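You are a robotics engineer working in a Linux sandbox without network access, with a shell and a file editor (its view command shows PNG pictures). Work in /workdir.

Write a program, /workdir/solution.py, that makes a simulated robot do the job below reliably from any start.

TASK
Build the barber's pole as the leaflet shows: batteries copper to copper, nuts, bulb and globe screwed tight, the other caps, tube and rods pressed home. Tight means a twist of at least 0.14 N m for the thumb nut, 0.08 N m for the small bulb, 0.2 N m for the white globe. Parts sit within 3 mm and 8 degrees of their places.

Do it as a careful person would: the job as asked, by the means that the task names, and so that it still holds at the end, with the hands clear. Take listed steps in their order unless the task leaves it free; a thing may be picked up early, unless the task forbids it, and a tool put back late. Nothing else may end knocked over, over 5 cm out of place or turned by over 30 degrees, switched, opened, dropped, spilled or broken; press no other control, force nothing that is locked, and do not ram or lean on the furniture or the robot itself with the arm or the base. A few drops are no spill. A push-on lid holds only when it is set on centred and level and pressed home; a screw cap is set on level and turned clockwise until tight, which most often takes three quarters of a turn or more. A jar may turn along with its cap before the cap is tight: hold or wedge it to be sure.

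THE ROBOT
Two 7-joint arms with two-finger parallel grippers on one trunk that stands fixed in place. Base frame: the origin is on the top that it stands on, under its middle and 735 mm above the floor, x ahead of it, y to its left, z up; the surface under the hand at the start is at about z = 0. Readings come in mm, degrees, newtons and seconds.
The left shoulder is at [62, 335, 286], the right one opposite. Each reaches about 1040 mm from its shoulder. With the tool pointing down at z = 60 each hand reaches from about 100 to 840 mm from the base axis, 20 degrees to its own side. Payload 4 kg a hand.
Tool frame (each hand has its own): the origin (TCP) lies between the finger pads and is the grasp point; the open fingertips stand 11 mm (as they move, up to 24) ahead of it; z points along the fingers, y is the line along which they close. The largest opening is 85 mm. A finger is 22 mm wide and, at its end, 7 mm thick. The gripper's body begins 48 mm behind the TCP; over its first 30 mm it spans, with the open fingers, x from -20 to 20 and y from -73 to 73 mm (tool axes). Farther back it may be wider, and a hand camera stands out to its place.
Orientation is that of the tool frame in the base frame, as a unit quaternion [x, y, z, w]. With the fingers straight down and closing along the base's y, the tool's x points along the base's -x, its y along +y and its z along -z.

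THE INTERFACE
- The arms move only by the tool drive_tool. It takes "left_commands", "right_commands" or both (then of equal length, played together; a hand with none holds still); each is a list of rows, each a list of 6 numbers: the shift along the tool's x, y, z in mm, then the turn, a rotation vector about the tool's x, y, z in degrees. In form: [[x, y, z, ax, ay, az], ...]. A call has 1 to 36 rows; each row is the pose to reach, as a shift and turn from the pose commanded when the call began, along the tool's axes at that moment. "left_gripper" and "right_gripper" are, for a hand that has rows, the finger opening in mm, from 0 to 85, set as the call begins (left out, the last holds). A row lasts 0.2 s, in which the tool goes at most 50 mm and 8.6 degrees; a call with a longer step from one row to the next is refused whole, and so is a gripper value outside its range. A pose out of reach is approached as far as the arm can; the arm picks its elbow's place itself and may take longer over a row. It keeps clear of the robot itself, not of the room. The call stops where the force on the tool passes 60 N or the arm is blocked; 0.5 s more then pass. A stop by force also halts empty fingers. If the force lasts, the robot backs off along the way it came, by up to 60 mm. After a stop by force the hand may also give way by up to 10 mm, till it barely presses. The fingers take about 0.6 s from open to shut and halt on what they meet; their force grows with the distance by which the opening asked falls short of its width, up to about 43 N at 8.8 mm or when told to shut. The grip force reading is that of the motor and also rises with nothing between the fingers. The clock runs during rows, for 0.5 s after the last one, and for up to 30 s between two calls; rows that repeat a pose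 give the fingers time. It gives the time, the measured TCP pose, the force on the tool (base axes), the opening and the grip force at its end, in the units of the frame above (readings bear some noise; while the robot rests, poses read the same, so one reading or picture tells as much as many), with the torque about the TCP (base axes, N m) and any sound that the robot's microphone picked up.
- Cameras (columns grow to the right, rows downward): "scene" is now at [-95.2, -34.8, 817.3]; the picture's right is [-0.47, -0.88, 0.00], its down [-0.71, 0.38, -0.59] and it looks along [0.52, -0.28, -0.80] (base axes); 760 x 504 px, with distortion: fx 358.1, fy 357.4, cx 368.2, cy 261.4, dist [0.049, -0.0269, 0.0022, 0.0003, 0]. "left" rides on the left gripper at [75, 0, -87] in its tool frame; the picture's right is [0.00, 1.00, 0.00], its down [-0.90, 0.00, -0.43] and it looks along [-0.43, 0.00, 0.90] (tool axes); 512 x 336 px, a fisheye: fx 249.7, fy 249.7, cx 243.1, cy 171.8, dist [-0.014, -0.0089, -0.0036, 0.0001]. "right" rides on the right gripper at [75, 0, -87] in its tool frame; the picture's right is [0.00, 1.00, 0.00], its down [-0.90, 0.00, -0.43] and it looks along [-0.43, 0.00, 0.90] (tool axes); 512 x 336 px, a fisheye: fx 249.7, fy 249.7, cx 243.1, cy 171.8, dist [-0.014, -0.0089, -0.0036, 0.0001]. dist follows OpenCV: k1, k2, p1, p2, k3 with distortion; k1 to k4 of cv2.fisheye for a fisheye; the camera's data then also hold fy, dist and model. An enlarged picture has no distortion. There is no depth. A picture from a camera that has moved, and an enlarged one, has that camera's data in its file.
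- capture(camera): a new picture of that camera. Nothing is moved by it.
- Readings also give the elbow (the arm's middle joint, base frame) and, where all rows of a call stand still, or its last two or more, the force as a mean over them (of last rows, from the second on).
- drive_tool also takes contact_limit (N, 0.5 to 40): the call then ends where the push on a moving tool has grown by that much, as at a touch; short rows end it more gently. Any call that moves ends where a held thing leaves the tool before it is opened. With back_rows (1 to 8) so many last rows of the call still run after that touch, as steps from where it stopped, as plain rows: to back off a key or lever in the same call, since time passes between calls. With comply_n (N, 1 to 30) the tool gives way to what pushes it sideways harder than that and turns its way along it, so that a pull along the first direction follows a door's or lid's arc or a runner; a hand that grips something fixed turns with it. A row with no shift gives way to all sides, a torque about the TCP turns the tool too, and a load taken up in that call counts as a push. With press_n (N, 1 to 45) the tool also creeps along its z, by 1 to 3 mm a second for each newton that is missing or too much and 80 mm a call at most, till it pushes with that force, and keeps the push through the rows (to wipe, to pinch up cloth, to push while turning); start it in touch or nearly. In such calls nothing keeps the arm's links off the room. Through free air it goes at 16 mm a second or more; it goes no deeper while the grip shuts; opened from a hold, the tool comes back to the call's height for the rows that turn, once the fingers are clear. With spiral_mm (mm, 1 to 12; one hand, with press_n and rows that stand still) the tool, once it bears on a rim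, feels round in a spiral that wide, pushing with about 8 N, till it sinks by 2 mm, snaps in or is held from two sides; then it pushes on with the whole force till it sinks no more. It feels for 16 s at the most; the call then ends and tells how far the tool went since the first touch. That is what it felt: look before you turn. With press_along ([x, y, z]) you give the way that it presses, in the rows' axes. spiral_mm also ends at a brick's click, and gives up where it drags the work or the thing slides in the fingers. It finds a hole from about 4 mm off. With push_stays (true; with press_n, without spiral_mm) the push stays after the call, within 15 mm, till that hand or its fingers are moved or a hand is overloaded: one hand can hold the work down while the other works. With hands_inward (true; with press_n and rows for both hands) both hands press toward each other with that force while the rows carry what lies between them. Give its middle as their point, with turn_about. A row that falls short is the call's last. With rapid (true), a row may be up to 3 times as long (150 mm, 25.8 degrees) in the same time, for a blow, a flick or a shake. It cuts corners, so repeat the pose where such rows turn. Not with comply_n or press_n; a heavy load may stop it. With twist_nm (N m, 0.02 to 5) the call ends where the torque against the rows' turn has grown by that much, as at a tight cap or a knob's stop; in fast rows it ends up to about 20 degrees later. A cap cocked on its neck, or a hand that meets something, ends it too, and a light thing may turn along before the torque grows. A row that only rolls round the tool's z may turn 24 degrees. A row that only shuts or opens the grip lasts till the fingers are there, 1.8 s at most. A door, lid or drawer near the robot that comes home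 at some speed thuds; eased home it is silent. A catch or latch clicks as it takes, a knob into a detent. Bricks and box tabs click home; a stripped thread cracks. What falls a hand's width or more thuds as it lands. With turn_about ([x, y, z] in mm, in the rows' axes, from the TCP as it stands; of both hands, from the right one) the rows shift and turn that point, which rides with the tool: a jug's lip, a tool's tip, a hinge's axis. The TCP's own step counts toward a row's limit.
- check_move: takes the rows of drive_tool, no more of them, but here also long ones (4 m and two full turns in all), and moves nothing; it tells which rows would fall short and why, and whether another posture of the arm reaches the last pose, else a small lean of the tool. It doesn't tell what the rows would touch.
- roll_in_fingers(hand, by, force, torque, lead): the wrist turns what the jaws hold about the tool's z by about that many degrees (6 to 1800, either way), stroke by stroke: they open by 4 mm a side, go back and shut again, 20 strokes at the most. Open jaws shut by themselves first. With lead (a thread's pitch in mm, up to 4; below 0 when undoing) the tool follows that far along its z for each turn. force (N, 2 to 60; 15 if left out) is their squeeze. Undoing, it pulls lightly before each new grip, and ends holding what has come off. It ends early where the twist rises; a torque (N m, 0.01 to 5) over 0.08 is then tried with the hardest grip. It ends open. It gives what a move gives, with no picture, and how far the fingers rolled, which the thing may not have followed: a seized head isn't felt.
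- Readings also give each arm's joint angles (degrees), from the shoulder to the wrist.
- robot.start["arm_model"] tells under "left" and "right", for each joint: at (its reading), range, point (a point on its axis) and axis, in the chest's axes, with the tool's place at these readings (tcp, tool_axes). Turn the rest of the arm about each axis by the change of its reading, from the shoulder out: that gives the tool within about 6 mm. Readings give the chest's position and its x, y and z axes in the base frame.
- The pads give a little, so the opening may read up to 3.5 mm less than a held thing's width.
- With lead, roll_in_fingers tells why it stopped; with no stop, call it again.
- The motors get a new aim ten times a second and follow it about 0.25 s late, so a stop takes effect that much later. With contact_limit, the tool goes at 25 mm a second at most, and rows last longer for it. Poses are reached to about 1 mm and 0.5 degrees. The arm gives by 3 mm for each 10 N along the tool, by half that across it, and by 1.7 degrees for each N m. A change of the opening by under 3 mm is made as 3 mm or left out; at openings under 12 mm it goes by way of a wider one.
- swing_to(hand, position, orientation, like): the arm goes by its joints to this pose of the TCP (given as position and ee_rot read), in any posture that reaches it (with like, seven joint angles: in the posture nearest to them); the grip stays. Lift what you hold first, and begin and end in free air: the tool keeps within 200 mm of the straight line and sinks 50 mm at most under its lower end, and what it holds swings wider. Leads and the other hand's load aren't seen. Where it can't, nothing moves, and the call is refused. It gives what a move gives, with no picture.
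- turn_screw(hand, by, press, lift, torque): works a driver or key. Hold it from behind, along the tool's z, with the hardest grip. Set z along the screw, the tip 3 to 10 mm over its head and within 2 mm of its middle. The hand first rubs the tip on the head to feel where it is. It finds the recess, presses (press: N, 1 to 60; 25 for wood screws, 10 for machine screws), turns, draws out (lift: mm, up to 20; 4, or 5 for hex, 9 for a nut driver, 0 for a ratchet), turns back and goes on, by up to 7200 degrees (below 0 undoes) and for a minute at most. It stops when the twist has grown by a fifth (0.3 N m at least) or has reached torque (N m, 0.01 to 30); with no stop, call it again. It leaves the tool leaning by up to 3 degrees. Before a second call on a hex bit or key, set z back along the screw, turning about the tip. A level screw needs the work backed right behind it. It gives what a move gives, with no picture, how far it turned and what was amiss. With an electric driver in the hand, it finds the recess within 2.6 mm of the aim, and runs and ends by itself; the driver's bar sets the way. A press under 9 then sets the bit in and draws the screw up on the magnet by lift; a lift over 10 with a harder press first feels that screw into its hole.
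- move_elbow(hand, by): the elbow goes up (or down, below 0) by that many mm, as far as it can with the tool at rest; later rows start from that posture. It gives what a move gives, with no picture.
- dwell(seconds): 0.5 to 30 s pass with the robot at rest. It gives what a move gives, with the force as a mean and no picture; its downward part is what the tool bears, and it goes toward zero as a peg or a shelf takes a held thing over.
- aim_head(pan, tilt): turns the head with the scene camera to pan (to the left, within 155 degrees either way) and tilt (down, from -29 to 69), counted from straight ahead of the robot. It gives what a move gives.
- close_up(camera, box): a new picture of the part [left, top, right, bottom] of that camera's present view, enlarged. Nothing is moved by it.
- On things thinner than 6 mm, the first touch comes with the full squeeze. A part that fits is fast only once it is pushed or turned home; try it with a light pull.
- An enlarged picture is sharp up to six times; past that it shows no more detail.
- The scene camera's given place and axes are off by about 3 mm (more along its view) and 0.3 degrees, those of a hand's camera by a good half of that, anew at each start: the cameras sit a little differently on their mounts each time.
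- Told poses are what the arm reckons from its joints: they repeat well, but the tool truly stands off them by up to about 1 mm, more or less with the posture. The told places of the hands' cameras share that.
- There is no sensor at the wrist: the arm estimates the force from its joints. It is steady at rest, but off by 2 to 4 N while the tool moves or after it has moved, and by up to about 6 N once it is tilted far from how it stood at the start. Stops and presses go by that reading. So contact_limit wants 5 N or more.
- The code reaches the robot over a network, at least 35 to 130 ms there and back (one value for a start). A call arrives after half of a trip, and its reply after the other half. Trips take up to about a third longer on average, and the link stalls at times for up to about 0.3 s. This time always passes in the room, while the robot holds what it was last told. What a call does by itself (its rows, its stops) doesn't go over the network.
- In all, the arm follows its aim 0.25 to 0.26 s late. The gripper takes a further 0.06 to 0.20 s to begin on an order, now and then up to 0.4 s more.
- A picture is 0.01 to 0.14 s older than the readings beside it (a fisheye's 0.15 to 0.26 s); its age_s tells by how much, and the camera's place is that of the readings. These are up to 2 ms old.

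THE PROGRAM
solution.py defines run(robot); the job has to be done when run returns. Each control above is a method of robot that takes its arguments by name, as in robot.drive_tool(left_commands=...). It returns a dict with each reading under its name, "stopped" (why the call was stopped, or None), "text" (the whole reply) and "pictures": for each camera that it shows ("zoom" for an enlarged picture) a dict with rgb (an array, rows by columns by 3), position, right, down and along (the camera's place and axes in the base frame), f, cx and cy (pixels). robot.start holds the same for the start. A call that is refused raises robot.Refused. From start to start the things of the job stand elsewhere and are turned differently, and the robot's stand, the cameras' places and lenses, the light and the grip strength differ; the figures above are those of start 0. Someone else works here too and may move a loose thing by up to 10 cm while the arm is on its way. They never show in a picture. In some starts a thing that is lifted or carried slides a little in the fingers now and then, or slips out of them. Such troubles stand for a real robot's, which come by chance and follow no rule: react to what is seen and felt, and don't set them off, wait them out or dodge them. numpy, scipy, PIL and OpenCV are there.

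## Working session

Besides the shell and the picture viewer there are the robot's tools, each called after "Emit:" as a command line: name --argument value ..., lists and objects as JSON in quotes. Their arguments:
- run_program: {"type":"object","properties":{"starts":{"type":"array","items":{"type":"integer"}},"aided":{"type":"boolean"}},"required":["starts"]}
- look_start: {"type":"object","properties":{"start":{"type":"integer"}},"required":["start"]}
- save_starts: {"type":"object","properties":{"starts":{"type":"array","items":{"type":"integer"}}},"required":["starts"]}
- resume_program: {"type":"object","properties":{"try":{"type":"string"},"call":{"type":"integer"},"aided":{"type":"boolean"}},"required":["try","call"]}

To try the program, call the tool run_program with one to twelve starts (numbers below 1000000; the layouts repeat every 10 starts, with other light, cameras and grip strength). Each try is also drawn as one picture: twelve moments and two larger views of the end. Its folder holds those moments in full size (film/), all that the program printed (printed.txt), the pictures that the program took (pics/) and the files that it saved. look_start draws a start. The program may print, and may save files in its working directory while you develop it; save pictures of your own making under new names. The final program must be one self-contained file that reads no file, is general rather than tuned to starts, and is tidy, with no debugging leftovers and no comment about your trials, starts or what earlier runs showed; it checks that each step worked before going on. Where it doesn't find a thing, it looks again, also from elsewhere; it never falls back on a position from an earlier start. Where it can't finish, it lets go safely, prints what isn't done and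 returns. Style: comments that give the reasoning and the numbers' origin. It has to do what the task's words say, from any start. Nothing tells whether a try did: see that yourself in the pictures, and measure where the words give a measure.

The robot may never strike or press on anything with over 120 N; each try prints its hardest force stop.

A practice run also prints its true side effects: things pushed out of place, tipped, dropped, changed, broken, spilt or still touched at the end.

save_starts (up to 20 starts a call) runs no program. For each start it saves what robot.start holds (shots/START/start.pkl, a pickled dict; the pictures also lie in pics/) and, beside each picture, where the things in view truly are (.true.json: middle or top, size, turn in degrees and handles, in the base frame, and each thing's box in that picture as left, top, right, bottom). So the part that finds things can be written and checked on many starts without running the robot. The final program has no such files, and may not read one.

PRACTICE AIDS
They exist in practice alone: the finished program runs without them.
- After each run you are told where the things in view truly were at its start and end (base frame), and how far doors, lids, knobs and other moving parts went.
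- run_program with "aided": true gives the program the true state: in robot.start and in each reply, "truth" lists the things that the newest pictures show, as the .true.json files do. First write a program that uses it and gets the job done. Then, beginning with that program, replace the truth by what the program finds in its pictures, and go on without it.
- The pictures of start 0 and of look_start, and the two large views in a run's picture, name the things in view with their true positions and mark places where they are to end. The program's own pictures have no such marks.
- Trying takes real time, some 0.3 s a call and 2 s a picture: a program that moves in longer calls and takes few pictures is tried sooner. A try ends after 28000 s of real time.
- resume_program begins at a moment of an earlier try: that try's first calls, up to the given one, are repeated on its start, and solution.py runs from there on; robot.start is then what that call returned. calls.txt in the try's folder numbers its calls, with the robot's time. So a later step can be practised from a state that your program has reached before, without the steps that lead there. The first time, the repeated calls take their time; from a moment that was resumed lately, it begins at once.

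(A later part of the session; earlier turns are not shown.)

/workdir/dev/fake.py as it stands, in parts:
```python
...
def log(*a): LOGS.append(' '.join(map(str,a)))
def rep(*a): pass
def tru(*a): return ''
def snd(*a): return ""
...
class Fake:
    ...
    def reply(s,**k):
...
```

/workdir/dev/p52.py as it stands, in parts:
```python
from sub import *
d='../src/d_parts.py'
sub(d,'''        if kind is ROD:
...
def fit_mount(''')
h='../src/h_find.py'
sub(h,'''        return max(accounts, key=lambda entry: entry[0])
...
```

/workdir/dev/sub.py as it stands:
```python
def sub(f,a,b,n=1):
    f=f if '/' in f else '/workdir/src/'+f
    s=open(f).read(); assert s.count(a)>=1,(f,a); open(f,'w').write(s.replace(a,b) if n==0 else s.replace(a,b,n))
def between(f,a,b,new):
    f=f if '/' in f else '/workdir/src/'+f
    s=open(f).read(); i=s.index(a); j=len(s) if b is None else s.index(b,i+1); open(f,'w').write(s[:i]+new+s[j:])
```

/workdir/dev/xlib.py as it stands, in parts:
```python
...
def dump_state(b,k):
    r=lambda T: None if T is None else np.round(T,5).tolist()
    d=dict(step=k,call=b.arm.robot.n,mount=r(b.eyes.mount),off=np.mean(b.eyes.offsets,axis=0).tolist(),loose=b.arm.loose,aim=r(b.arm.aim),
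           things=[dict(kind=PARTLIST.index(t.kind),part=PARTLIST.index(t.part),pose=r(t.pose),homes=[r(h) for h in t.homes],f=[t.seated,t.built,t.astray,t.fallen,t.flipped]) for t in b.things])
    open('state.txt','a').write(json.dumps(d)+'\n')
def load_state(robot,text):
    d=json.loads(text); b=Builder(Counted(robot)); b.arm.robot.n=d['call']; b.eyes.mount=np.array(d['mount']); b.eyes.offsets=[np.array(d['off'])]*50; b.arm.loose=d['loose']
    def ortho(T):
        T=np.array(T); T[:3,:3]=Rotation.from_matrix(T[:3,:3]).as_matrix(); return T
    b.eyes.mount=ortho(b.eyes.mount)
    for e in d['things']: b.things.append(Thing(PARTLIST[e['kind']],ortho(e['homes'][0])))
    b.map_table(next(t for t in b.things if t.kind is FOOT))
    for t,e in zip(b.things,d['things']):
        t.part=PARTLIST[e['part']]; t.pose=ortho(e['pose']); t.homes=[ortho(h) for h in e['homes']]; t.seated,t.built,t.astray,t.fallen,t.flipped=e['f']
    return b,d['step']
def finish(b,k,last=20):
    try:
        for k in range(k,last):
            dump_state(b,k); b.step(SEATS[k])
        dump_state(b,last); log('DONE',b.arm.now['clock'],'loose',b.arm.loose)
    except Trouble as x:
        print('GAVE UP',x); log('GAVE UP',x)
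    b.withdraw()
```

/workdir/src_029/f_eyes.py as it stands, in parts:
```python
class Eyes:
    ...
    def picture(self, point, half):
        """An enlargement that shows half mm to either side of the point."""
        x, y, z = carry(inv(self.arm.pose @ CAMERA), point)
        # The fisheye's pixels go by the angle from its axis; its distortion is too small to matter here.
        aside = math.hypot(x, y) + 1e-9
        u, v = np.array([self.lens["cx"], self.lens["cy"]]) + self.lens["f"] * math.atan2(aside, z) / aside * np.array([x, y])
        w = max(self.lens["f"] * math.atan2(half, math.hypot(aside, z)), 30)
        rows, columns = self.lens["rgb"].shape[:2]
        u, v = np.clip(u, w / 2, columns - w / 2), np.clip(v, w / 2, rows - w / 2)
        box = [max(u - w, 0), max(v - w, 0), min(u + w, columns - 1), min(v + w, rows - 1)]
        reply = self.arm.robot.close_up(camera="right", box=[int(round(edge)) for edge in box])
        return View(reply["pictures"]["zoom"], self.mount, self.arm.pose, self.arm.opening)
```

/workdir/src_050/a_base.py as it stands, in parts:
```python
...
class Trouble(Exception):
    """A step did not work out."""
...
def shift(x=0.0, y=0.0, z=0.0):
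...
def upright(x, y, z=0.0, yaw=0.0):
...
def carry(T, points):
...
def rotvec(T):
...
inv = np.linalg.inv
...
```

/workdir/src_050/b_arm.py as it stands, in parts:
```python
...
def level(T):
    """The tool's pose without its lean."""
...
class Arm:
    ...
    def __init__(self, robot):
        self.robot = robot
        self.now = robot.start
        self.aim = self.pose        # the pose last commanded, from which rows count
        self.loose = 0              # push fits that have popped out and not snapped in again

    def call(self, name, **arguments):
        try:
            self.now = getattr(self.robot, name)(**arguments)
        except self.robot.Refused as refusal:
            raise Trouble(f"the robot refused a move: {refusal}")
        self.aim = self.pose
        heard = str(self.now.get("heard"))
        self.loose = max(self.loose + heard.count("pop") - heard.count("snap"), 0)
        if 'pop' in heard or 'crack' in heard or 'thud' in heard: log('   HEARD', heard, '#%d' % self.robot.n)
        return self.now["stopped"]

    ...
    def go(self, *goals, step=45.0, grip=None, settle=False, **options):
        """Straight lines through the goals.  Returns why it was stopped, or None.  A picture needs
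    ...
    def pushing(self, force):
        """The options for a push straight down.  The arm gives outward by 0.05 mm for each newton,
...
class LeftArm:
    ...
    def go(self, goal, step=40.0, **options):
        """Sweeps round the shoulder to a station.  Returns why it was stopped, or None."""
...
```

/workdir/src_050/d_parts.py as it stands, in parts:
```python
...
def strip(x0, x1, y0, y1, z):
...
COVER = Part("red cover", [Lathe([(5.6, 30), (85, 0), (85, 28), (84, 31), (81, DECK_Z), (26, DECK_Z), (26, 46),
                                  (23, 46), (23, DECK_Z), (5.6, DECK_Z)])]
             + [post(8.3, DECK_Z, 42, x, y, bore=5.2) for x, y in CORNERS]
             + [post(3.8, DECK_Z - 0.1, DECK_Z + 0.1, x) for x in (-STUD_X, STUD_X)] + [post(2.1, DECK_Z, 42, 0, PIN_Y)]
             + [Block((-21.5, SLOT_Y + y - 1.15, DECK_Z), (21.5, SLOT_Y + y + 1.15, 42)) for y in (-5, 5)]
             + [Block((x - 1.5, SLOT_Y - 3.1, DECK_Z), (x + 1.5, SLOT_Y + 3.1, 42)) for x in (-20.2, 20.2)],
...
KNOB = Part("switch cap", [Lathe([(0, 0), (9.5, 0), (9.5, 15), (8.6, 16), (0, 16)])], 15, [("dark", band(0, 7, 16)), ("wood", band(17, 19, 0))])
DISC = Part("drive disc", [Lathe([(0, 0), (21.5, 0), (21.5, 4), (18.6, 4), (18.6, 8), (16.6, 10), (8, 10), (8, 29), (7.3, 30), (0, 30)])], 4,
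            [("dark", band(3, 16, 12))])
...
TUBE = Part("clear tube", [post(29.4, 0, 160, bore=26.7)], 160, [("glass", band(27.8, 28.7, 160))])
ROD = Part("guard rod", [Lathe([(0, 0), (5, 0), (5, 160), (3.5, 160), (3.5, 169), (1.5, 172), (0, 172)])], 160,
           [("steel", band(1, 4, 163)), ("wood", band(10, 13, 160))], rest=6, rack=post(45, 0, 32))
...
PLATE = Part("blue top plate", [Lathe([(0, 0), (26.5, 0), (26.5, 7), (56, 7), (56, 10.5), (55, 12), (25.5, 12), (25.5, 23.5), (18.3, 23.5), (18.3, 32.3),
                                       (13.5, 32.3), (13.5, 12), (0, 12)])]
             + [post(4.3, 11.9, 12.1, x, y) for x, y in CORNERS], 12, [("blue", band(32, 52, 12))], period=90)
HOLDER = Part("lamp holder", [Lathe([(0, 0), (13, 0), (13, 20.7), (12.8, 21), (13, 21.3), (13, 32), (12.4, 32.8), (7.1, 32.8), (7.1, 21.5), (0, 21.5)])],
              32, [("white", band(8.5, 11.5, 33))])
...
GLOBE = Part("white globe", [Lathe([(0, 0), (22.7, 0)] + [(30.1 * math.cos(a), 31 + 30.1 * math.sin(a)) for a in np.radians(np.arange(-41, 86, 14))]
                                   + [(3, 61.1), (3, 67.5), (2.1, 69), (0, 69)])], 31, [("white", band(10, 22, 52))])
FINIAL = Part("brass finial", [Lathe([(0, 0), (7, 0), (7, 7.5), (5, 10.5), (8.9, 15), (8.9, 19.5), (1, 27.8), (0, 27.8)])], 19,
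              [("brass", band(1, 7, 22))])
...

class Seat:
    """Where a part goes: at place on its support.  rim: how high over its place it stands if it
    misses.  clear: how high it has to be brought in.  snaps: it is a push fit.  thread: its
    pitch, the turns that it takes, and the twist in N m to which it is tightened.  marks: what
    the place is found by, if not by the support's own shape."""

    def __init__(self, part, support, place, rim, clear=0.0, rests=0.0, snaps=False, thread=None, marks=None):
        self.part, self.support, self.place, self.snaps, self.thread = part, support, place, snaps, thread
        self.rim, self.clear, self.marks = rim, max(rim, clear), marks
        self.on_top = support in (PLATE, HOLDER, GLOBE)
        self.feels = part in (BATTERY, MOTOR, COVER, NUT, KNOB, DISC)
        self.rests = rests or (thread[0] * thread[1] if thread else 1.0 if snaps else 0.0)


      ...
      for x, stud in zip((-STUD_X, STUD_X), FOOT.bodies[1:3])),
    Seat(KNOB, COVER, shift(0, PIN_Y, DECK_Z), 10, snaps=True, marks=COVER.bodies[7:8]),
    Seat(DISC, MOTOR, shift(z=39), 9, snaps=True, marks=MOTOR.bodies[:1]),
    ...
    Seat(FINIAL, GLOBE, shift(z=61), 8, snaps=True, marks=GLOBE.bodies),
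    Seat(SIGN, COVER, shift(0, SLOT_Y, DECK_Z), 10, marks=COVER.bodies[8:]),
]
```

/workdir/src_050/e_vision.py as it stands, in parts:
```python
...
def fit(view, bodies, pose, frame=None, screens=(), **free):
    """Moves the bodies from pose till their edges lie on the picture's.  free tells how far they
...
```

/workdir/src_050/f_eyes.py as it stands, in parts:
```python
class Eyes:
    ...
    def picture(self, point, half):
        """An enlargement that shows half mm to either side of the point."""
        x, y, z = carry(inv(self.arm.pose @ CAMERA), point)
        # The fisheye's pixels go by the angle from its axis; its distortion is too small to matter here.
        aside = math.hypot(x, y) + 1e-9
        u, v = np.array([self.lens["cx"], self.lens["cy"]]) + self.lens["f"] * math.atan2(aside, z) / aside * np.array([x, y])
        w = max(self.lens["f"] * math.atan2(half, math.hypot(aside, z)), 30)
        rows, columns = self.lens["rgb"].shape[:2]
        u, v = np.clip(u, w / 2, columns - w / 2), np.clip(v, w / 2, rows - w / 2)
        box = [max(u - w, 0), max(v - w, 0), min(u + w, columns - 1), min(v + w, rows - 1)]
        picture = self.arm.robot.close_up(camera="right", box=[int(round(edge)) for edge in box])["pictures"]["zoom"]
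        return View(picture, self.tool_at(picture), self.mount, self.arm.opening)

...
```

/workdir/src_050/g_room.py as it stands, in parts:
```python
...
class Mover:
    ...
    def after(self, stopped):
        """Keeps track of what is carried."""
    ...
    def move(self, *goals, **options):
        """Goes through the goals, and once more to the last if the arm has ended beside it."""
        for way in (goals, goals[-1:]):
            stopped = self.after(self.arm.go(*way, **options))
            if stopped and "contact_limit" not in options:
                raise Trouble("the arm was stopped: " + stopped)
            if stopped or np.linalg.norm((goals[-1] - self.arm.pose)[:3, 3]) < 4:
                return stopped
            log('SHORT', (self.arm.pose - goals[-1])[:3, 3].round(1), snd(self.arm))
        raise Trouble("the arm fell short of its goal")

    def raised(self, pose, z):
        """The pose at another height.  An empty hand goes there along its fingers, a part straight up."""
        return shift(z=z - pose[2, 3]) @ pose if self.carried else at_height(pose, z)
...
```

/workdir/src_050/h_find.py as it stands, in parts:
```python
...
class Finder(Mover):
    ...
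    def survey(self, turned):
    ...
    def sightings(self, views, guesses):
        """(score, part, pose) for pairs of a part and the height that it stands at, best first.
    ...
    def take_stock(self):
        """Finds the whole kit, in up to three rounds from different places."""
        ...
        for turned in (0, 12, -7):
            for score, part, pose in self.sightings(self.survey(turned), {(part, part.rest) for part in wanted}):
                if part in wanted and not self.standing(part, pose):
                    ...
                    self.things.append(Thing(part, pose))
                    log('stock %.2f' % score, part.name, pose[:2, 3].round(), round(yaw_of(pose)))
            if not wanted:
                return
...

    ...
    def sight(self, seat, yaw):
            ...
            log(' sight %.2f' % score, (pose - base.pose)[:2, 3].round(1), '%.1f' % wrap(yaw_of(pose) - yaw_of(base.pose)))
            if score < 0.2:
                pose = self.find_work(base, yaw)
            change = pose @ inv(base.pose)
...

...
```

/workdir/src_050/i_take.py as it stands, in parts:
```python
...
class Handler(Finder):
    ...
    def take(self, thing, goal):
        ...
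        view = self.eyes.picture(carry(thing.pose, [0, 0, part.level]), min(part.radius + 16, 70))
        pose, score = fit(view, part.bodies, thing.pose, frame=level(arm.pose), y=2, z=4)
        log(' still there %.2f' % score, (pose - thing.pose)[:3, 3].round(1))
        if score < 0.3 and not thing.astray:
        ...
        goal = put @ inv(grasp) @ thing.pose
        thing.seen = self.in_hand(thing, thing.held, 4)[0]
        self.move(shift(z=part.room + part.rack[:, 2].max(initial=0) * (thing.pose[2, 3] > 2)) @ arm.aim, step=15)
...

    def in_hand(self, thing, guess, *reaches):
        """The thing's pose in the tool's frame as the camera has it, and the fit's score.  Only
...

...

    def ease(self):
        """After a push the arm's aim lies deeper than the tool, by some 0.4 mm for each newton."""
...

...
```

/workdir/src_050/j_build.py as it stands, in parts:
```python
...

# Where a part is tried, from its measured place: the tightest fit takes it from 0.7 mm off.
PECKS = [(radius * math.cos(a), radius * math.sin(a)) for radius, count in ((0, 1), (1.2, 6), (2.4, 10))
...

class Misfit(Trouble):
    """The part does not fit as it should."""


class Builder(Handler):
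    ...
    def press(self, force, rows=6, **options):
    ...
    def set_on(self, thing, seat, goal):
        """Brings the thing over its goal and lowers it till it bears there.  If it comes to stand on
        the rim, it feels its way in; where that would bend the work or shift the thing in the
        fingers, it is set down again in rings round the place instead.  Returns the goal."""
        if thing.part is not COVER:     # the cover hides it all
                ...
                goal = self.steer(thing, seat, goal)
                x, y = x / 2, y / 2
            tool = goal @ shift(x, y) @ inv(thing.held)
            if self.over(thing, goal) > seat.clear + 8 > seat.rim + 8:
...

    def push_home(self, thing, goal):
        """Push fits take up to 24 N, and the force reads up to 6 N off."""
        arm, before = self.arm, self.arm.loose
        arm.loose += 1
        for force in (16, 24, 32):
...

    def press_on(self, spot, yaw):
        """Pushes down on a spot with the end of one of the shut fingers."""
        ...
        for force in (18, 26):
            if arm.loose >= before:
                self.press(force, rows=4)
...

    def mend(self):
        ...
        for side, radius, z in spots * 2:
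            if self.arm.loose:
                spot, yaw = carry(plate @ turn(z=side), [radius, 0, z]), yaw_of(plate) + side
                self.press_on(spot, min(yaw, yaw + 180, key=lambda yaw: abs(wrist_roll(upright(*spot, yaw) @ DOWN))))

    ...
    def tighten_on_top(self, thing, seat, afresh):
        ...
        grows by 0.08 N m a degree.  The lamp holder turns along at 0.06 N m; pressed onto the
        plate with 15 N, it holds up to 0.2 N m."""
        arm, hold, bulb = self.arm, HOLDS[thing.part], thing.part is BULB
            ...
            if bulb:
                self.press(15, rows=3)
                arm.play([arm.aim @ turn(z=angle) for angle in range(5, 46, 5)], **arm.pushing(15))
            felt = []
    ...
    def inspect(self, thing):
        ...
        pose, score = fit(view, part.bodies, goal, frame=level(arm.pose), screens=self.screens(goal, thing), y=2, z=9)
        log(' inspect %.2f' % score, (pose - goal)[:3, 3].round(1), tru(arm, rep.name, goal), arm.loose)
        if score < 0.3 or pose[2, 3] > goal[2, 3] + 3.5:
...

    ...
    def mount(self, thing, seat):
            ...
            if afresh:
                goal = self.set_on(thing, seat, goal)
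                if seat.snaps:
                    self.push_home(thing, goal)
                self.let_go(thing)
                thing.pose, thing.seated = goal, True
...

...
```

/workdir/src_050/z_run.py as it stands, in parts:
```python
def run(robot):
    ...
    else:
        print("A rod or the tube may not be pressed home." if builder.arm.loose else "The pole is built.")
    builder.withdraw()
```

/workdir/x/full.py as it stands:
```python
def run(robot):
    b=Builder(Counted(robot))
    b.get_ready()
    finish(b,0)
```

```bash
cd /workdir/dev; cat > /tmp/ed.py <<'E'
from sub import *
# sounds
sub('b_arm.py','''        self.loose = 0              # push fits that have popped out and not snapped in again
''','''        self.snaps = self.pops = 0      # how often a push fit has been heard going in, and coming out
''')
sub('b_arm.py','''        self.aim = self.pose        # the pose last''','''        self.aim = self.pose            # the pose last''')
sub('b_arm.py','''        self.loose = max(self.loose + heard.count("pop") - heard.count("snap"), 0)
''','''        self.snaps += heard.count("snap")
        self.pops += heard.count("pop")
''')
sub('f_eyes.py','''        picture = self.arm.robot.close_up(camera="right", box=[int(round(edge)) for edge in box])["pictures"]["zoom"]
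''','''        reply = self.arm.robot.close_up(camera="right", box=[int(round(edge)) for edge in box])
        if reply.get('heard'): log('   HEARD in a picture', reply['heard'], '#%d' % self.arm.robot.n)
        picture = reply["pictures"]["zoom"]
''')
between('j_build.py','# Where a part is tried','class Misfit','''# Where a part is tried, from its measured place.  That is off by up to 1.6 mm, and the tightest fit
# takes a part from 0.5 mm off: three ever wider sunflower patterns with a point to each square mm.
PECKS = [(0.6 * math.sqrt(n) * math.cos(2.4 * k), 0.6 * math.sqrt(n) * math.sin(2.4 * k))
         for k, n in enumerate([*range(7), *range(13), *range(20)])]


''')
sub('j_build.py','''                x, y = x / 2, y / 2
''','')
sub('j_build.py','''it is set down again in rings round the place instead.''','''it is set down again all round the place instead.''')
between('j_build.py','    def push_home','    def press_on','''    def loose(self):
        """How many push fits have popped out and not snapped in again."""
        return sum(thing.seated for thing in self.things if thing.kind in PUSH_FITS) + self.arm.pops - self.arm.snaps

    def push_home(self, thing, goal, snaps):
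        """Push fits take up to 24 N, and the force reads up to 6 N off.  A cocked part can stand just
        as low as one that is home, so it counts only once more than so many snaps have been heard."""
        for force in (16, 24, 32):
            self.press(force)
            rep(self.arm, thing.held, goal, 'press%d' % force)
            self.ease()     # it may pop out again as the arm straightens
            if self.arm.snaps > snaps and self.loose() < 0:
                return
        if self.arm.snaps == snaps:
            raise Misfit(f"{thing} does not snap in")

''')
sub('j_build.py','''        arm, before = self.arm, self.arm.loose
        tool = upright(*spot''','''        arm, snaps = self.arm, self.arm.snaps
        tool = upright(*spot''')
sub('j_build.py','if arm.loose >= before:','if arm.snaps == snaps:')
sub('j_build.py','''            if self.arm.loose:
''','''            if self.loose() > 0:
''')
sub('j_build.py',"tru(arm, rep.name, goal), arm.loose)","tru(arm, rep.name, goal), self.loose())")
sub('j_build.py','''                goal = self.set_on(thing, seat, goal)
                if seat.snaps:
                    self.push_home(thing, goal)
''','''                snaps = self.arm.snaps
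                goal = self.set_on(thing, seat, goal)
                if thing.kind in PUSH_FITS:
                    self.push_home(thing, goal, snaps)
''')
sub('j_build.py','''plate with 15 N, it holds up to 0.2 N m."""''','''plate with 19 N, it holds about 0.2 N m."""''')
sub('j_build.py','self.press(15, rows=3)','self.press(19, rows=3)')
sub('j_build.py','arm.pushing(15)','arm.pushing(19)',0)
sub('z_run.py','builder.arm.loose else','builder.loose() > 0 else')
sub('z_run.py','A rod or the tube may not be pressed home.','A part has popped, and may not be pressed home.')
sub('d_parts.py','''class Seat:
''','''PUSH_FITS = KNOB, DISC, TUBE, ROD, PLATE, HOLDER, FINIAL


class Seat:
''')
sub('d_parts.py',', snaps=True','',0)
sub('d_parts.py','''clear: how high it has to be brought in.  snaps: it is a push fit.  thread: its
    pitch, the turns that it takes, and the twist in N m to which it is tightened.  marks: what
    the place is found by, if not by the support's own shape."""''','''clear: how high it has to be brought in.  rests: how high it stands before it is
    pressed or turned.  thread: its pitch, the turns that it takes, and the twist in N m to which
    it is tightened.  marks: what the place is found by, if not by the support's own shape."""''')
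sub('d_parts.py','rests=0.0, snaps=False, thread','rests=0.0, thread')
sub('d_parts.py','self.place, self.snaps, self.thread = part, support, place, snaps, thread','self.place, self.thread = part, support, place, thread')
sub('d_parts.py','1.0 if snaps else 0.0','1.0 if part in PUSH_FITS else 0.0')
sub('d_parts.py',', 10, marks=COVER.bodies[8:])',', 10)')
sub('h_find.py','if score < 0.2:\n                pose = self.find_work','if score < 0.16:\n                pose = self.find_work')
sub('h_find.py','if score < 0.2:\n                continue','if score < 0.16:\n                continue')
# tilt in the fingers
sub('i_take.py','thing.seen = self.in_hand(thing, thing.held, 4)[0]','thing.seen = self.in_hand(thing, thing.held)[0]')
between('i_take.py','    def in_hand','    def ease','''    def in_hand(self, thing, guess, *wider):
        """The thing's pose in the tool's frame as the camera has it, and the fit's score.  Only
        sideways and up or down is it free: the camera cannot tell its distance as finely.  wider
        are further freedoms, each with how much better it has to fit, as it has more chances to."""
        tool, part = self.arm.pose, thing.part
        middle = carry(tool @ guess, [thing.hold.along, 0, 160 if part is ROD else thing.hold.tips + 8])
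        view = self.eyes.picture(middle, min(part.radius + 16, 70) + (part.room - 7) * bool(wider))
        frame, tries = shift(*(middle - tool[:3, 3])) @ level(tool), [(0, {"z": 4}), *wider]
        fits = [fit(view, part.top, tool @ guess, frame=frame, y=1.5, **free) for _, free in tries]
        pose, score = fits[np.argmax([score - margin for (_, score), (margin, _) in zip(fits, tries)])]
        log(' in hand', '#%d' % self.arm.robot.n, [(round(s, 2), (inv(tool) @ T - thing.held)[:3, 3].round(1).tolist()) for T, s in fits], 'w', self.arm.opening)
        return inv(tool) @ pose, score

    def mind_slide(self, thing):
        """Compares the thing in the hand with how it looked when taken, which cancels the errors of
        shape and camera; a change under 2 mm is noise.  It may have slid along the fingers, a short
        part may have tipped between them, and a ball-shaped one toward either."""
        part, wider = thing.part, [(0.05, {"z": thing.part.room - 3})]
        if part.height < 100:
            wider.append((0.15, {"z": 5, "ay": 15, **({"ax": 15} if part in (GLOBE, FINIAL) else {})}))
        seen, score = self.in_hand(thing, thing.seen, *wider)
        if score > 0.35 and np.linalg.norm((seen - thing.seen)[:3, 3]) > 2:
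            log(' SLID', (seen - thing.seen)[:3, 3].round(1), rotvec(seen @ inv(thing.seen)).round(1))
            thing.held, thing.seen = seen @ inv(thing.seen) @ thing.held, seen

''')
sub('g_room.py','''        for way in (goals, goals[-1:]):
            stopped = self.after(self.arm.go(*way, **options))
            if stopped and "contact_limit" not in options:
                raise Trouble("the arm was stopped: " + stopped)
            if stopped or np.linalg.norm((goals[-1] - self.arm.pose)[:3, 3]) < 4:
                return stopped
            log('SHORT', (self.arm.pose - goals[-1])[:3, 3].round(1), snd(self.arm))
''','''        for way in (goals, goals[-1:]):
            stopped = self.after(self.arm.go(*way, **options))
            if stopped and "contact_limit" not in options:
                raise Trouble("the arm was stopped: " + stopped)
            short = np.linalg.norm((goals[-1] - self.arm.pose)[:3, 3])
            if stopped or short < 4:
                return stopped
            log('SHORT', (self.arm.pose - goals[-1])[:3, 3].round(1), snd(self.arm))
            if short > 25:      # the straight way from here may not be free
                break
''')
sub('/workdir/dev/xlib.py',"loose=b.arm.loose,","snaps=b.arm.snaps,pops=b.arm.pops,")
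sub('/workdir/dev/xlib.py',"b.arm.loose=d['loose']","b.arm.snaps=d['snaps']; b.arm.pops=d['pops']")
sub('/workdir/dev/xlib.py',"'loose',b.arm.loose)","'loose',b.loose())")
E
PYTHONPATH=. python /tmp/ed.py; grep -n "loose\|\.snaps" ../src/*.py fake.py t44.py | cut -c1-170; sed -n 1,200p fake.py
```

```text
../src/b_arm.py:106:        self.snaps = self.pops = 0      # how often a push fit has been heard going in, and coming out
../src/b_arm.py:115:        self.snaps += heard.count("snap")
../src/j_build.py:92:    def loose(self):
../src/j_build.py:94:        return sum(thing.seated for thing in self.things if thing.kind in PUSH_FITS) + self.arm.pops - self.arm.snaps
../src/j_build.py:103:            if self.arm.snaps > snaps and self.loose() < 0:
../src/j_build.py:105:        if self.arm.snaps == snaps:
../src/j_build.py:110:        arm, snaps = self.arm, self.arm.snaps
../src/j_build.py:116:            if arm.snaps == snaps:
../src/j_build.py:127:            if self.loose() > 0:
../src/j_build.py:259:        log(' inspect %.2f' % score, (pose - goal)[:3, 3].round(1), tru(arm, rep.name, goal), self.loose())
../src/j_build.py:288:                snaps = self.arm.snaps
../src/z_run.py:13:        print("A part has popped, and may not be pressed home." if builder.loose() > 0 else "The pole is built.")
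fake.py:63:    b.arm.loose=12; r.label='mend'; b.mend()
from S import *
import S
G=vars(S)
LOGS=[]
def log(*a): LOGS.append(' '.join(map(str,a)))
def rep(*a): pass
def tru(*a): return ''
def snd(*a): return ""
G.update(jl=rep,top=rep,lt=rep,zoomtruth=rep,snd=snd,log=log,rep=rep,tru=tru,NAMES={p:p.name for p in KIT})
PARTS={p.name:p for p in KIT}
class Fake:
    class Refused(Exception): pass
    def __init__(s,layout):
        s.start=pickle.load(open(f'/workdir/shots/{layout}/start.pkl','rb')); s.now=dict(s.start); s.n=0
        s.T=shift(*s.now['right_position']); s.T[:3,:3]=Rotation.from_quat(s.now['right_ee_rot']).as_matrix(); s.L=shift(*s.now['left_position']); s.L[:3,:3]=Rotation.from_quat(s.now['left_ee_rot']).as_matrix(); s.w=85; s.t=0; s.b=None; s.worst={}; s.label=''; s.high=0
    def reply(s,**k):
        s.n+=1; s.now=dict(s.now,left_position=s.L[:3,3].tolist(),left_ee_rot=Rotation.from_matrix(s.L[:3,:3]).as_quat().tolist(),right_ft_torque=[0,0,0.5*(s.w in (23,60))],right_position=s.T[:3,3].tolist(),right_ee_rot=Rotation.from_matrix(s.T[:3,:3]).as_quat().tolist(),right_grip_width=s.w,stopped=None,clock=s.t,heard='',text=''); s.now.update(k); return s.now
    def drive_tool(s,right_commands=None,left_commands=None,right_gripper=None,**k):
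        if right_commands is None:
            T0=s.L; last=np.eye(4); assert len(left_commands)<=36
            for r in left_commands:
                M=moving(*r); d=inv(last)@M; last=M
                assert np.linalg.norm(d[:3,3])<=50.01 and np.linalg.norm(rotvec(d))<=8.61,d
                s.t+=.2
            s.L=T0@M; s.t+=.5
            return s.reply(left_grip_width=max(k.get('left_gripper',s.now['left_grip_width']),4.8))
        assert len(right_commands)<=36
        if right_gripper is not None:
            s.w=right_gripper
            for t in s.b.things:
                if t.part in HOLDS:
                    h=HOLDS[t.part]; pose=s.T@t.held if t.held is not None else t.pose
                    if np.linalg.norm(carry(pose,[0,0,h.tips])-carry(s.T,[0,0,tip_reach(h.width)]))<12: s.w=max(s.w,h.width)
        last=np.eye(4); T0=s.T
        for r in right_commands:
            M=moving(*r); d=inv(last)@M; rv=rotvec(d); last=M
            assert np.linalg.norm(d[:3,3])<=50.01,d
            assert np.linalg.norm(rv)<=8.61 or (np.linalg.norm(rv[:2])<.1 and abs(rv[2])<=24),rv
            s.T=T0@M; s.t+=0.2 if 'contact_limit' not in k else max(.2,np.linalg.norm(d[:3,3])/25)
            if not reachable(s.T,0) and s.label and not 145<=abs(wrist_roll(s.T))<150: s.worst[s.label+' unreach']=1; log('    UNREACH',s.T[:3,3].round(),'roll %.0f'%wrist_roll(s.T),'span %.0f'%np.linalg.norm(carry(s.T,[0,0,-WRIST_BACK])-SHOULDER))
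            if np.linalg.norm(d[:3,3])>9 and s.b.things and not os.environ.get('FAST'):
                near=[t for t in s.b.things if t.held is None and apart(t.pose,s.T)<12 and not t.built]
                P=s.b.obstacles(*near); P=P[P[:,2]>33] if s.b.carried and s.b.carried.part is ROD else P; g=s.b.gap([s.T],s.w,P); s.worst[s.label]=min(s.worst.get(s.label,99),g)
                if g<4.5: log('    TIGHT %.1f'%g,s.T[:3,3].round(),'w %.0f'%s.w,bool(s.b.carried),[t.part.name for t in s.b.things if t.held is None and t not in near and s.b.gap([s.T],s.w,carry(t.pose,t.part.cloud))<4.5])
        s.t+=0.5
        return s.reply(heard='snap' if 'press_n' in k else '')
    def swing_to(s,hand,position,orientation,like):
        T=shift(*position); T[:3,:3]=Rotation.from_quat(orientation).as_matrix(); setattr(s,'T' if hand=='right' else 'L',T); return s.reply()
    def move_elbow(s,**k): return s.reply()
    def roll_in_fingers(s,**k): s.t+=8; return s.reply(stopped='the twist at the wrist rose to the torque asked for',**{'fingers rolled':5})
class V:
    def __init__(s,eye): s.eye=eye
def play(layout,lay):
    G.update(fit=lambda v,b,p,**k:(p,.9),fit_mount=lambda v,b,p:(CAMERA,p))
    Eyes.picture=lambda s,p,h:V((s.arm.pose@CAMERA)[:3,3])
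    def search(v,part,centre,radius,rest,count=4):
        return [(0.9,upright(x,y,part.rest,w)) for n,x,y,w in lay if n==part.name and math.hypot(x-centre[0],y-centre[1])<radius]
    G['search']=search
    Arm.lift_elbow=lambda s: None
    r=Fake(layout); b=Builder(r); r.b=b; b.get_ready()
    for k,seat in enumerate(SEATS):
        r.label='%d'%k; b.step(seat)
    b.arm.loose=12; r.label='mend'; b.mend()
    return r
if __name__=='__main__':
    L=json.load(open('layouts.json'))
    for l in sys.argv[1:]:
        t=time.time(); LOGS.clear()
        try:
            r=play(int(l),L[l]); print(l,'cpu %.0f sim %.0f calls %d'%(time.time()-t,r.t,r.n),{k:round(v) for k,v in r.worst.items() if v<9})
        except Trouble as x: print(l,'TROUBLE',x)
        print('   ',' | '.join(s.strip() for s in LOGS if s.startswith((' rolls',' steady')) or (s.startswith(' plan') and (' lean 0' not in s or int(s.split()[1])>45))))
        open(f'/tmp/fake{l}.log','w').write('\n'.join(LOGS))
```

```bash
cd /workdir/dev; cat > /tmp/ed.py <<'E'
from sub import *
sub('j_build.py','def push_home(self, thing, goal, snaps):','def push_home(self, thing, snaps):')
sub('j_build.py',"rep(self.arm, thing.held, goal, 'press%d' % force)","rep(self.arm, thing.held, thing.homes[-1], 'press%d' % force)")
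sub('j_build.py','self.push_home(thing, goal, snaps)','self.push_home(thing, snaps)')
sub('/workdir/dev/fake.py','b.arm.loose=12;','b.arm.pops+=12;')
E
PYTHONPATH=. python /tmp/ed.py
cat > strip.py <<'E'
"""src/*.py -> the tidy program (no logging)"""
import ast,glob,re,sys
text=''.join(open(f).read() for f in sorted(glob.glob('/workdir/src/[a-z]_*.py')))
DEV=r'(log|rep|jl|lt|top)\('
lines=[l for l in text.split('\n') if not re.match(r'\s*(if .*: )?'+DEV,l) and not l.strip().startswith('rep.name')]
text='\n'.join(lines)
text=re.sub(r'\n{4,}','\n\n\n',text)
text=re.sub(r'([^\n])\n\n?(class |def |# -----)',lambda m: m.group(0) if False else m.group(1)+'\n\n\n'+m.group(2),text)
text=re.sub(r'(\n# -{20,}[^\n]*(?:\n#[^\n]*)*)\n\n\n(class |def )',r'\1\n\n\2',text)
tree=ast.parse(text)
names={n.id for n in ast.walk(tree) if isinstance(n,ast.Name)}
for bad in ('log','rep','tru','snd','jl','lt','NAMES','open','pickle'):
    assert bad not in names,bad
assert 'robot.n' not in text.replace('robot.n'+'ow','') and 'truth' not in text
# unused names
loads={n.id for n in ast.walk(tree) if isinstance(n,ast.Name) and isinstance(n.ctx,ast.Load)}|{n.attr for n in ast.walk(tree) if isinstance(n,ast.Attribute) and isinstance(n.ctx,ast.Load)}
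for n in ast.walk(tree):
    if isinstance(n,(ast.FunctionDef,ast.ClassDef)) and n.name not in loads and not n.name.startswith('__') and n.name!='run': print('unused def',n.name)
    if isinstance(n,ast.Attribute) and isinstance(n.ctx,ast.Store) and n.attr not in loads: print('unused attr',n.attr)
    if isinstance(n,ast.Import):
        for a in n.names:
            if (a.asname or a.name) not in loads: print('unused import',a.name)
    if isinstance(n,ast.FunctionDef):
        used={m.id for m in ast.walk(n) if isinstance(m,ast.Name) and isinstance(m.ctx,ast.Load)}
        made={m.id for m in ast.walk(n) if isinstance(m,ast.Name) and isinstance(m.ctx,ast.Store)}|{a.arg for a in n.args.args}
        for v in made-used-{'_','self'}: print('unused local',n.name,v)
for n in tree.body:
    if isinstance(n,ast.Assign):
        for m in ast.walk(n.targets[0]):
            if isinstance(m,ast.Name) and isinstance(m.ctx,ast.Store) and m.id not in loads: print('unused global',m.id)
out=sys.argv[1] if len(sys.argv)>1 else '/workdir/tidy.py'
open(out,'w').write(text.rstrip('\n')+'\n'); print(out,text.count('\n'),'lines; longest',max(map(len,lines)))
E
python strip.py; timeout 500 python fake.py 0 3 | cut -c1-300
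```

```text
unused local take_stock score
unused local take pose
/workdir/tidy.py 1998 lines; longest 177
0 cpu 27 sim 1124 calls 427 {'3': 6, '4': 6, '5': 6, '9': 0, '10': 4, '11': 8, '12': 8, '13': 8, '16': 7, '17': 0, '19': 0, 'mend': 5, 'mend unreach': 1}
    rolls -140 140 | rolls -140 140 | plan 42 along 0.0 w 58.8 lean 8 rolls -21 -14 | plan 44 along 0.0 w 58.8 lean 8 rolls -21 -14 | plan 73 along 0.0 w 10 lean 8 rolls -95 -144 | plan 70 along 0.0 w 10 lean 8 rolls -117 -144 | steady [-71. 343. 208. -43.] [-74. 319. 208. -43.] | steady [-71. 343. 
3 cpu 31 sim 1127 calls 426 {'3': 6, '4': 6, '5': 6, '9': 0, '10': 4, '11': 8, '12': 8, '13': 8, '16': 7, '17': 0, '19': 0, 'mend': 5, 'mend unreach': 1}
    rolls -140 140 | rolls -140 140 | plan 41 along 0.0 w 58.8 lean 8 rolls 62 57 | plan 43 along 0.0 w 58.8 lean 8 rolls 62 57 | steady [-77. 297. 208. -41.] [-80. 275. 208. -41.] | steady [-77. 297. 208. -41.] [-80. 275. 208. -41.] | steady [-77. 297. 208. -41.] [-80. 275. 208. -41.] | steady [-77
```

```bash
cd /workdir/dev; cat > /tmp/ed.py <<'E'
from sub import *
sub('h_find.py','for score, part, pose in self.sightings(self.survey(turned), {(','for _, part, pose in self.sightings(self.survey(turned), {(')
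sub('h_find.py',"log('stock %.2f' % score,","log('stock %.2f' % _,")
sub('i_take.py','''        pose, score = fit(view, part.bodies, thing.pose, frame=level(arm.pose), y=2, z=4)
        log(' still there %.2f' % score, (pose - thing.pose)''','''        _, score = fit(view, part.bodies, thing.pose, frame=level(arm.pose), y=2, z=4)
        log(' still there %.2f' % score, (_ - thing.pose)''')
E
PYTHONPATH=. python /tmp/ed.py; python strip.py; cd ..; rm -rf src_051; cp -r src src_051; dev/mk.sh x/full.py
```

```text
/workdir/tidy.py 1998 lines; longest 177
2143 solution.py
```

Emit:
run_program --starts '[70,71,72]' --aided true

```text
start 70: the program ran to its end; ended at 1452 s after 700 calls; force stops 0; side effects: none; picture: runs/051_start70/film.png
truly, at the start (base frame, mm): iron pole foot middle [446.0, -245.0, 30.0], turned 137.0 degrees; gear motor middle [654.0, -217.0, 24.0], turned 118.0 degrees; round battery middle [654.0, -576.0, 19.0], turned 149.0 degrees; round battery middle [681.0, -531.0, 19.0], turned 149.0 degrees; red pole cover middle [573.0, -418.0, 23.0], turned 144.0 degrees; striped drum middle [285.0, -300.0, 70.0], turned 158.0 degrees; open sign middle [224.0, 88.0, 25.0], turned 123.0 degrees; thumb nut middle [642.0, -294.0, 7.0], turned 116.0 degrees; thumb nut middle [694.0, -329.0, 7.0], turned 99.0 degrees; ribbed switch cap middle [288.0, 153.0, 8.0], turned 136.0 degrees; drive disc middle [753.0, -405.0, 15.0], turned 135.0 degrees; clear tube middle [218.0, -218.0, 80.0], turned 130.0 degrees; guard rod middle [196.0, -62.0, 92.0], turned 116.0 degrees; guard rod middle [178.0, -26.0, 92.0], turned 116.0 degrees; guard rod middle [161.0, 10.0, 92.0], turned 116.0 degrees; guard rod middle [144.0, 46.0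, 92.0], turned 116.0 degrees
truly, at the end (base frame, mm): iron pole foot middle [446.0, -245.0, 30.0], turned 137.0 degrees; gear motor middle [445.0, -245.0, 36.0], turned 137.0 degrees; round battery middle [417.0, -275.0, 25.0], turned 137.0 degrees; round battery middle [474.0, -215.0, 25.0], turned -43.0 degrees; red pole cover middle [446.0, -245.0, 37.0], turned 137.0 degrees; striped drum middle [445.0, -244.0, 125.0], turned 165.0 degrees; open sign middle [491.0, -199.0, 66.0], turned 136.0 degrees; thumb nut middle [492.0, -289.0, 53.0], turned 99.0 degrees; thumb nut middle [399.0, -201.0, 53.0], turned 95.0 degrees; ribbed switch cap middle [402.0, -292.0, 54.0], turned 74.0 degrees; drive disc middle [445.0, -245.0, 66.0], turned 152.0 degrees; clear tube middle [446.0, -245.0, 126.0], turned 117.0 degrees; guard rod middle [400.0, -246.0, 132.0], turned 44.0 degrees; guard rod middle [448.0, -291.0, 132.0], turned 72.0 degrees; guard rod middle [492.0, -244.0, 132.0], turned 162.0 degrees; guard rod middle [445.0, -199.0, 132.0], turned 133.0 degrees
the battery slipped out of the fingers.

start 71: the program ran to its end; ended at 1570 s after 783 calls; force stops 0; side effects: none; picture: runs/051_start71/film.png
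truly, at the start (base frame, mm): iron pole foot middle [436.0, -248.0, 30.0], turned 140.0 degrees; gear motor middle [606.0, -224.0, 24.0], turned 136.0 degrees; round battery middle [649.0, -601.0, 19.0], turned 132.0 degrees; round battery middle [688.0, -566.0, 19.0], turned 132.0 degrees; red pole cover middle [571.0, -430.0, 23.0], turned 119.0 degrees; striped drum middle [293.0, -307.0, 70.0], turned 120.0 degrees; open sign middle [217.0, 137.0, 25.0], turned 126.0 degrees; thumb nut middle [677.0, -270.0, 7.0], turned 168.0 degrees; thumb nut middle [693.0, -326.0, 7.0], turned 125.0 degrees; ribbed switch cap middle [324.0, 94.0, 8.0], turned 123.0 degrees; drive disc middle [763.0, -457.0, 15.0], turned 157.0 degrees; clear tube middle [156.0, -254.0, 80.0], turned 162.0 degrees; guard rod middle [202.0, -74.0, 92.0], turned 134.0 degrees; guard rod middle [174.0, -45.0, 92.0], turned 134.0 degrees; guard rod middle [146.0, -16.0, 92.0], turned 134.0 degrees; guard rod middle [118.0, 12.0, 92.0], turned 134.0 degrees
truly, at the end (base frame, mm): iron pole foot middle [435.0, -248.0, 30.0], turned 140.0 degrees; gear motor middle [435.0, -248.0, 36.0], turned 140.0 degrees; round battery middle [409.0, -280.0, 25.0], turned 140.0 degrees; round battery middle [463.0, -217.0, 25.0], turned -40.0 degrees; red pole cover middle [436.0, -248.0, 37.0], turned 140.0 degrees; striped drum middle [434.0, -248.0, 125.0], turned 118.0 degrees; open sign middle [477.0, -199.0, 66.0], turned 140.0 degrees; thumb nut middle [484.0, -289.0, 53.0], turned 118.0 degrees; thumb nut middle [387.0, -207.0, 53.0], turned 128.0 degrees; ribbed switch cap middle [395.0, -297.0, 54.0], turned 79.0 degrees; drive disc middle [435.0, -248.0, 66.0], turned 177.0 degrees; clear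 tube middle [436.0, -248.0, 126.0], turned 162.0 degrees; guard rod middle [390.0, -252.0, 132.0], turned 45.0 degrees; guard rod middle [440.0, -294.0, 132.0], turned 84.0 degrees; guard rod middle [482.0, -244.0, 132.0], turned 165.0 degrees; guard rod middle [432.0, -202.0, 132.0], turned 155.0 degrees
the bulb does not come tight.

start 72: the program ran to its end; ended at 1370 s after 623 calls; force stops 0; side effects: none; picture: runs/051_start72/film.png
truly, at the start (base frame, mm): iron pole foot middle [416.0, -204.0, 30.0], turned 128.0 degrees; gear motor middle [612.0, -236.0, 24.0], turned 131.0 degrees; round battery middle [635.0, -534.0, 19.0], turned 132.0 degrees; round battery middle [674.0, -499.0, 19.0], turned 132.0 degrees; red pole cover middle [556.0, -360.0, 23.0], turned 129.0 degrees; striped drum middle [263.0, -141.0, 70.0], turned 141.0 degrees; open sign middle [145.0, 96.0, 25.0], turned 127.0 degrees; thumb nut middle [600.0, -135.0, 7.0], turned 118.0 degrees; thumb nut middle [674.0, -192.0, 7.0], turned 142.0 degrees; ribbed switch cap middle [312.0, 192.0, 8.0], turned 158.0 degrees; drive disc middle [816.0, -346.0, 15.0], turned 152.0 degrees; clear tube middle [190.0, -42.0, 80.0], turned 138.0 degrees; guard rod middle [154.0, -156.0, 92.0], turned 131.0 degrees; guard rod middle [127.0, -125.0, 92.0], turned 131.0 degrees; guard rod middle [101.0, -95.0, 92.0], turned 131.0 degrees; guard rod middle [75.0, -65.0, 92.0], turned 131.0 degrees
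truly, at the end (base frame, mm): iron pole foot middle [416.0, -204.0, 30.0], turned 128.0 degrees; gear motor middle [416.0, -204.0, 36.0], turned 128.0 degrees; round battery middle [383.0, -229.0, 25.0], turned 128.0 degrees; round battery middle [450.0, -179.0, 25.0], turned -52.0 degrees; red pole cover middle [416.0, -204.0, 37.0], turned 127.0 degrees; striped drum middle [416.0, -204.0, 125.0], turned 118.0 degrees; open sign middle [467.0, -166.0, 66.0], turned 128.0 degrees; thumb nut middle [456.0, -254.0, 53.0], turned 94.0 degrees; thumb nut middle [377.0, -153.0, 53.0], turned 157.0 degrees; ribbed switch cap middle [365.0, -243.0, 54.0], turned 98.0 degrees; drive disc middle [416.0, -204.0, 66.0], turned 169.0 degrees; clear tube middle [416.0, -204.0, 126.0], turned 96.0 degrees; guard rod middle [370.0, -198.0, 132.0], turned -171.0 degrees; guard rod middle [410.0, -250.0, 132.0], turned 39.0 degrees; guard rod middle [461.0, -210.0, 132.0], turned 149.0 degrees; guard rod middle [422.0, -159.0, 132.0], turned 119.0 degrees
```

```bash
cd /workdir; for s in 70 71 72; do echo "--- $s"; r=runs/051_start$s; grep -h "TROUBLE\|HEARD\|SLID\|NOHOLD\|DONE" $r/log.txt | cut -c1-150; awk '/^==/{s=$2} /^  touch/{c[s]++} /^  spiral/{p[s]++} END{for(i=0;i<20;i++) printf "%d:%d%s ", i, c[i], (p[i]?"s"p[i]:""); print ""}' $r/log.txt;  awk '/^== 16/,/^== 18/' $r/log.txt | grep "idle" | cut -c1-230; done
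```

```text
--- 70
TROUBLE the battery slipped out of the fingers [ 596. -500.   68.] T(647 -541 z3 y-32 t169)
DONE 1445.6 loose 0
0:1 1:1 2:1 3:1 4:1 5:1 6:1 7:1 8:1 9:8 10:1 11:1 12:1 13:1 14:1 15:1 16:1 17:1 18:1 19:8 
  idle -0.04 felt [0.1  0.09 0.07 0.06 0.13 0.14 0.05 0.15]10 #545 Tz 0.11 F -2 -2 18 p 446.3 -244.2 270.7 w 22.9 g 34.1 L -0 0 1 T0.35 tu(y117 t0 z46)  
  idle -0.18 felt [0.14 0.16 0.31]3 #566 Tz 0.13 F -1 -3 19 p 446.6 -244.4 267.3 w 22.4 g 28.3 L -0 0 0 T0.37 tu(y117 t0 z46)  
  idle -0.16 felt [0.24 0.27 0.27 0.27 0.27 0.29 0.28 0.37]10 #629 Tz 0.21 F -1 -2 1 p 446.3 -244.5 262.1 w 59.3 g 27.6 L -2 1 -2 T0.48 tu(y117 t0 z46)  
--- 71
 SLID [-0.   0.1  4.3] [ 0.  0. -0.]
TROUBLE the bulb does not come tight [ 436. -248.  231.] 
DONE 1563.5 loose 0
0:1 1:1 2:1 3:1 4:1 5:1 6:1 7:1 8:1 9:6 10:1 11:1 12:1 13:1 14:1 15:1 16:1 17:1 18:1 19:1 
  idle 0.01 felt [ 0.04  0.06  0.13  0.12  0.06  0.05  0.04 -0.03]10 #508 Tz -0.02 F 1 -0 20 p 435.8 -247.7 275.1 w 22.8 g 28.1 L -1 -1 -3 T0.27 tu(y162 t0 z46)  
  idle 0.01 felt [-0.04  0.06 -0.03 -0.01  0.07  0.06  0.    0.01]10 #537 Tz 0.02 F -1 0 20 p 436.0 -247.7 273.6 w 22.8 g 33.0 L -1 -0 -3 T0.28 tu(y162 t0 z46)  
  idle -0.03 felt [ 0.06  0.04  0.04  0.04  0.12  0.02 -0.08 -0.03]10 #569 Tz -0.06 F 0 -0 21 p 436.0 -247.7 271.0 w 22.4 g 32.9 L -1 -0 -3 T0.28 tu(y162 t0 z46)  
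  idle -0.02 felt [ 0.08 -0.03  0.06  0.09 -0.06  0.02 -0.02  0.06]10 #598 Tz 0.04 F -1 0 19 p 436.4 -247.9 268.4 w 22.4 g 27.0 L -1 -0 -3 T0.29 tu(y162 t0 z46)  
  idle -0.05 felt [ 0.04 -0.02 -0.02 -0.08  0.08  0.01  0.02  0.1 ]10 #637 Tz 0.05 F 2 1 20 p 436.0 -247.9 275.2 w 22.4 g 28.4 L -0 -2 1 T0.36 tu(y162 t0 z46)  
  idle -0.13 felt [0.17 0.13 0.19]3 #658 Tz 0.06 F -0 0 20 p 436.1 -247.8 275.5 w 22.8 g 33.0 L -1 -2 1 T0.38 tu(y162 t0 z46)  
  idle -0.02 felt [0.2  0.19 0.14 0.17 0.18 0.28 0.29 0.35]14 #725 Tz 0.33 F 0 -0 3 p 436.3 -247.9 261.3 w 57.1 g 33.0 L -2 -1 -2 T0.40 tu(y162 t0 z46)  
--- 72
DONE 1362.2 loose 0
0:1 1:1 2:1 3:1 4:1 5:1 6:1 7:1s1 8:1 9:1 10:1 11:1 12:1 13:1 14:1 15:1 16:1 17:1 18:1 19:1 
  idle 0.05 felt [0.15 0.06 0.26]3 #494 Tz 0.31 F -1 2 20 p 416.0 -204.2 269.2 w 22.9 g 34.9 L -2 -1 -4 T0.39 tu(y96 t0 z46)  
  idle 0.07 felt [0.1  0.22 0.23 0.28 0.3  0.41]6 #557 Tz 0.48 F -1 0 0 p 415.7 -203.8 261.7 w 58.9 g 31.9 L -0 -2 -3 T0.37 tu(y95 t0 z46)  
```

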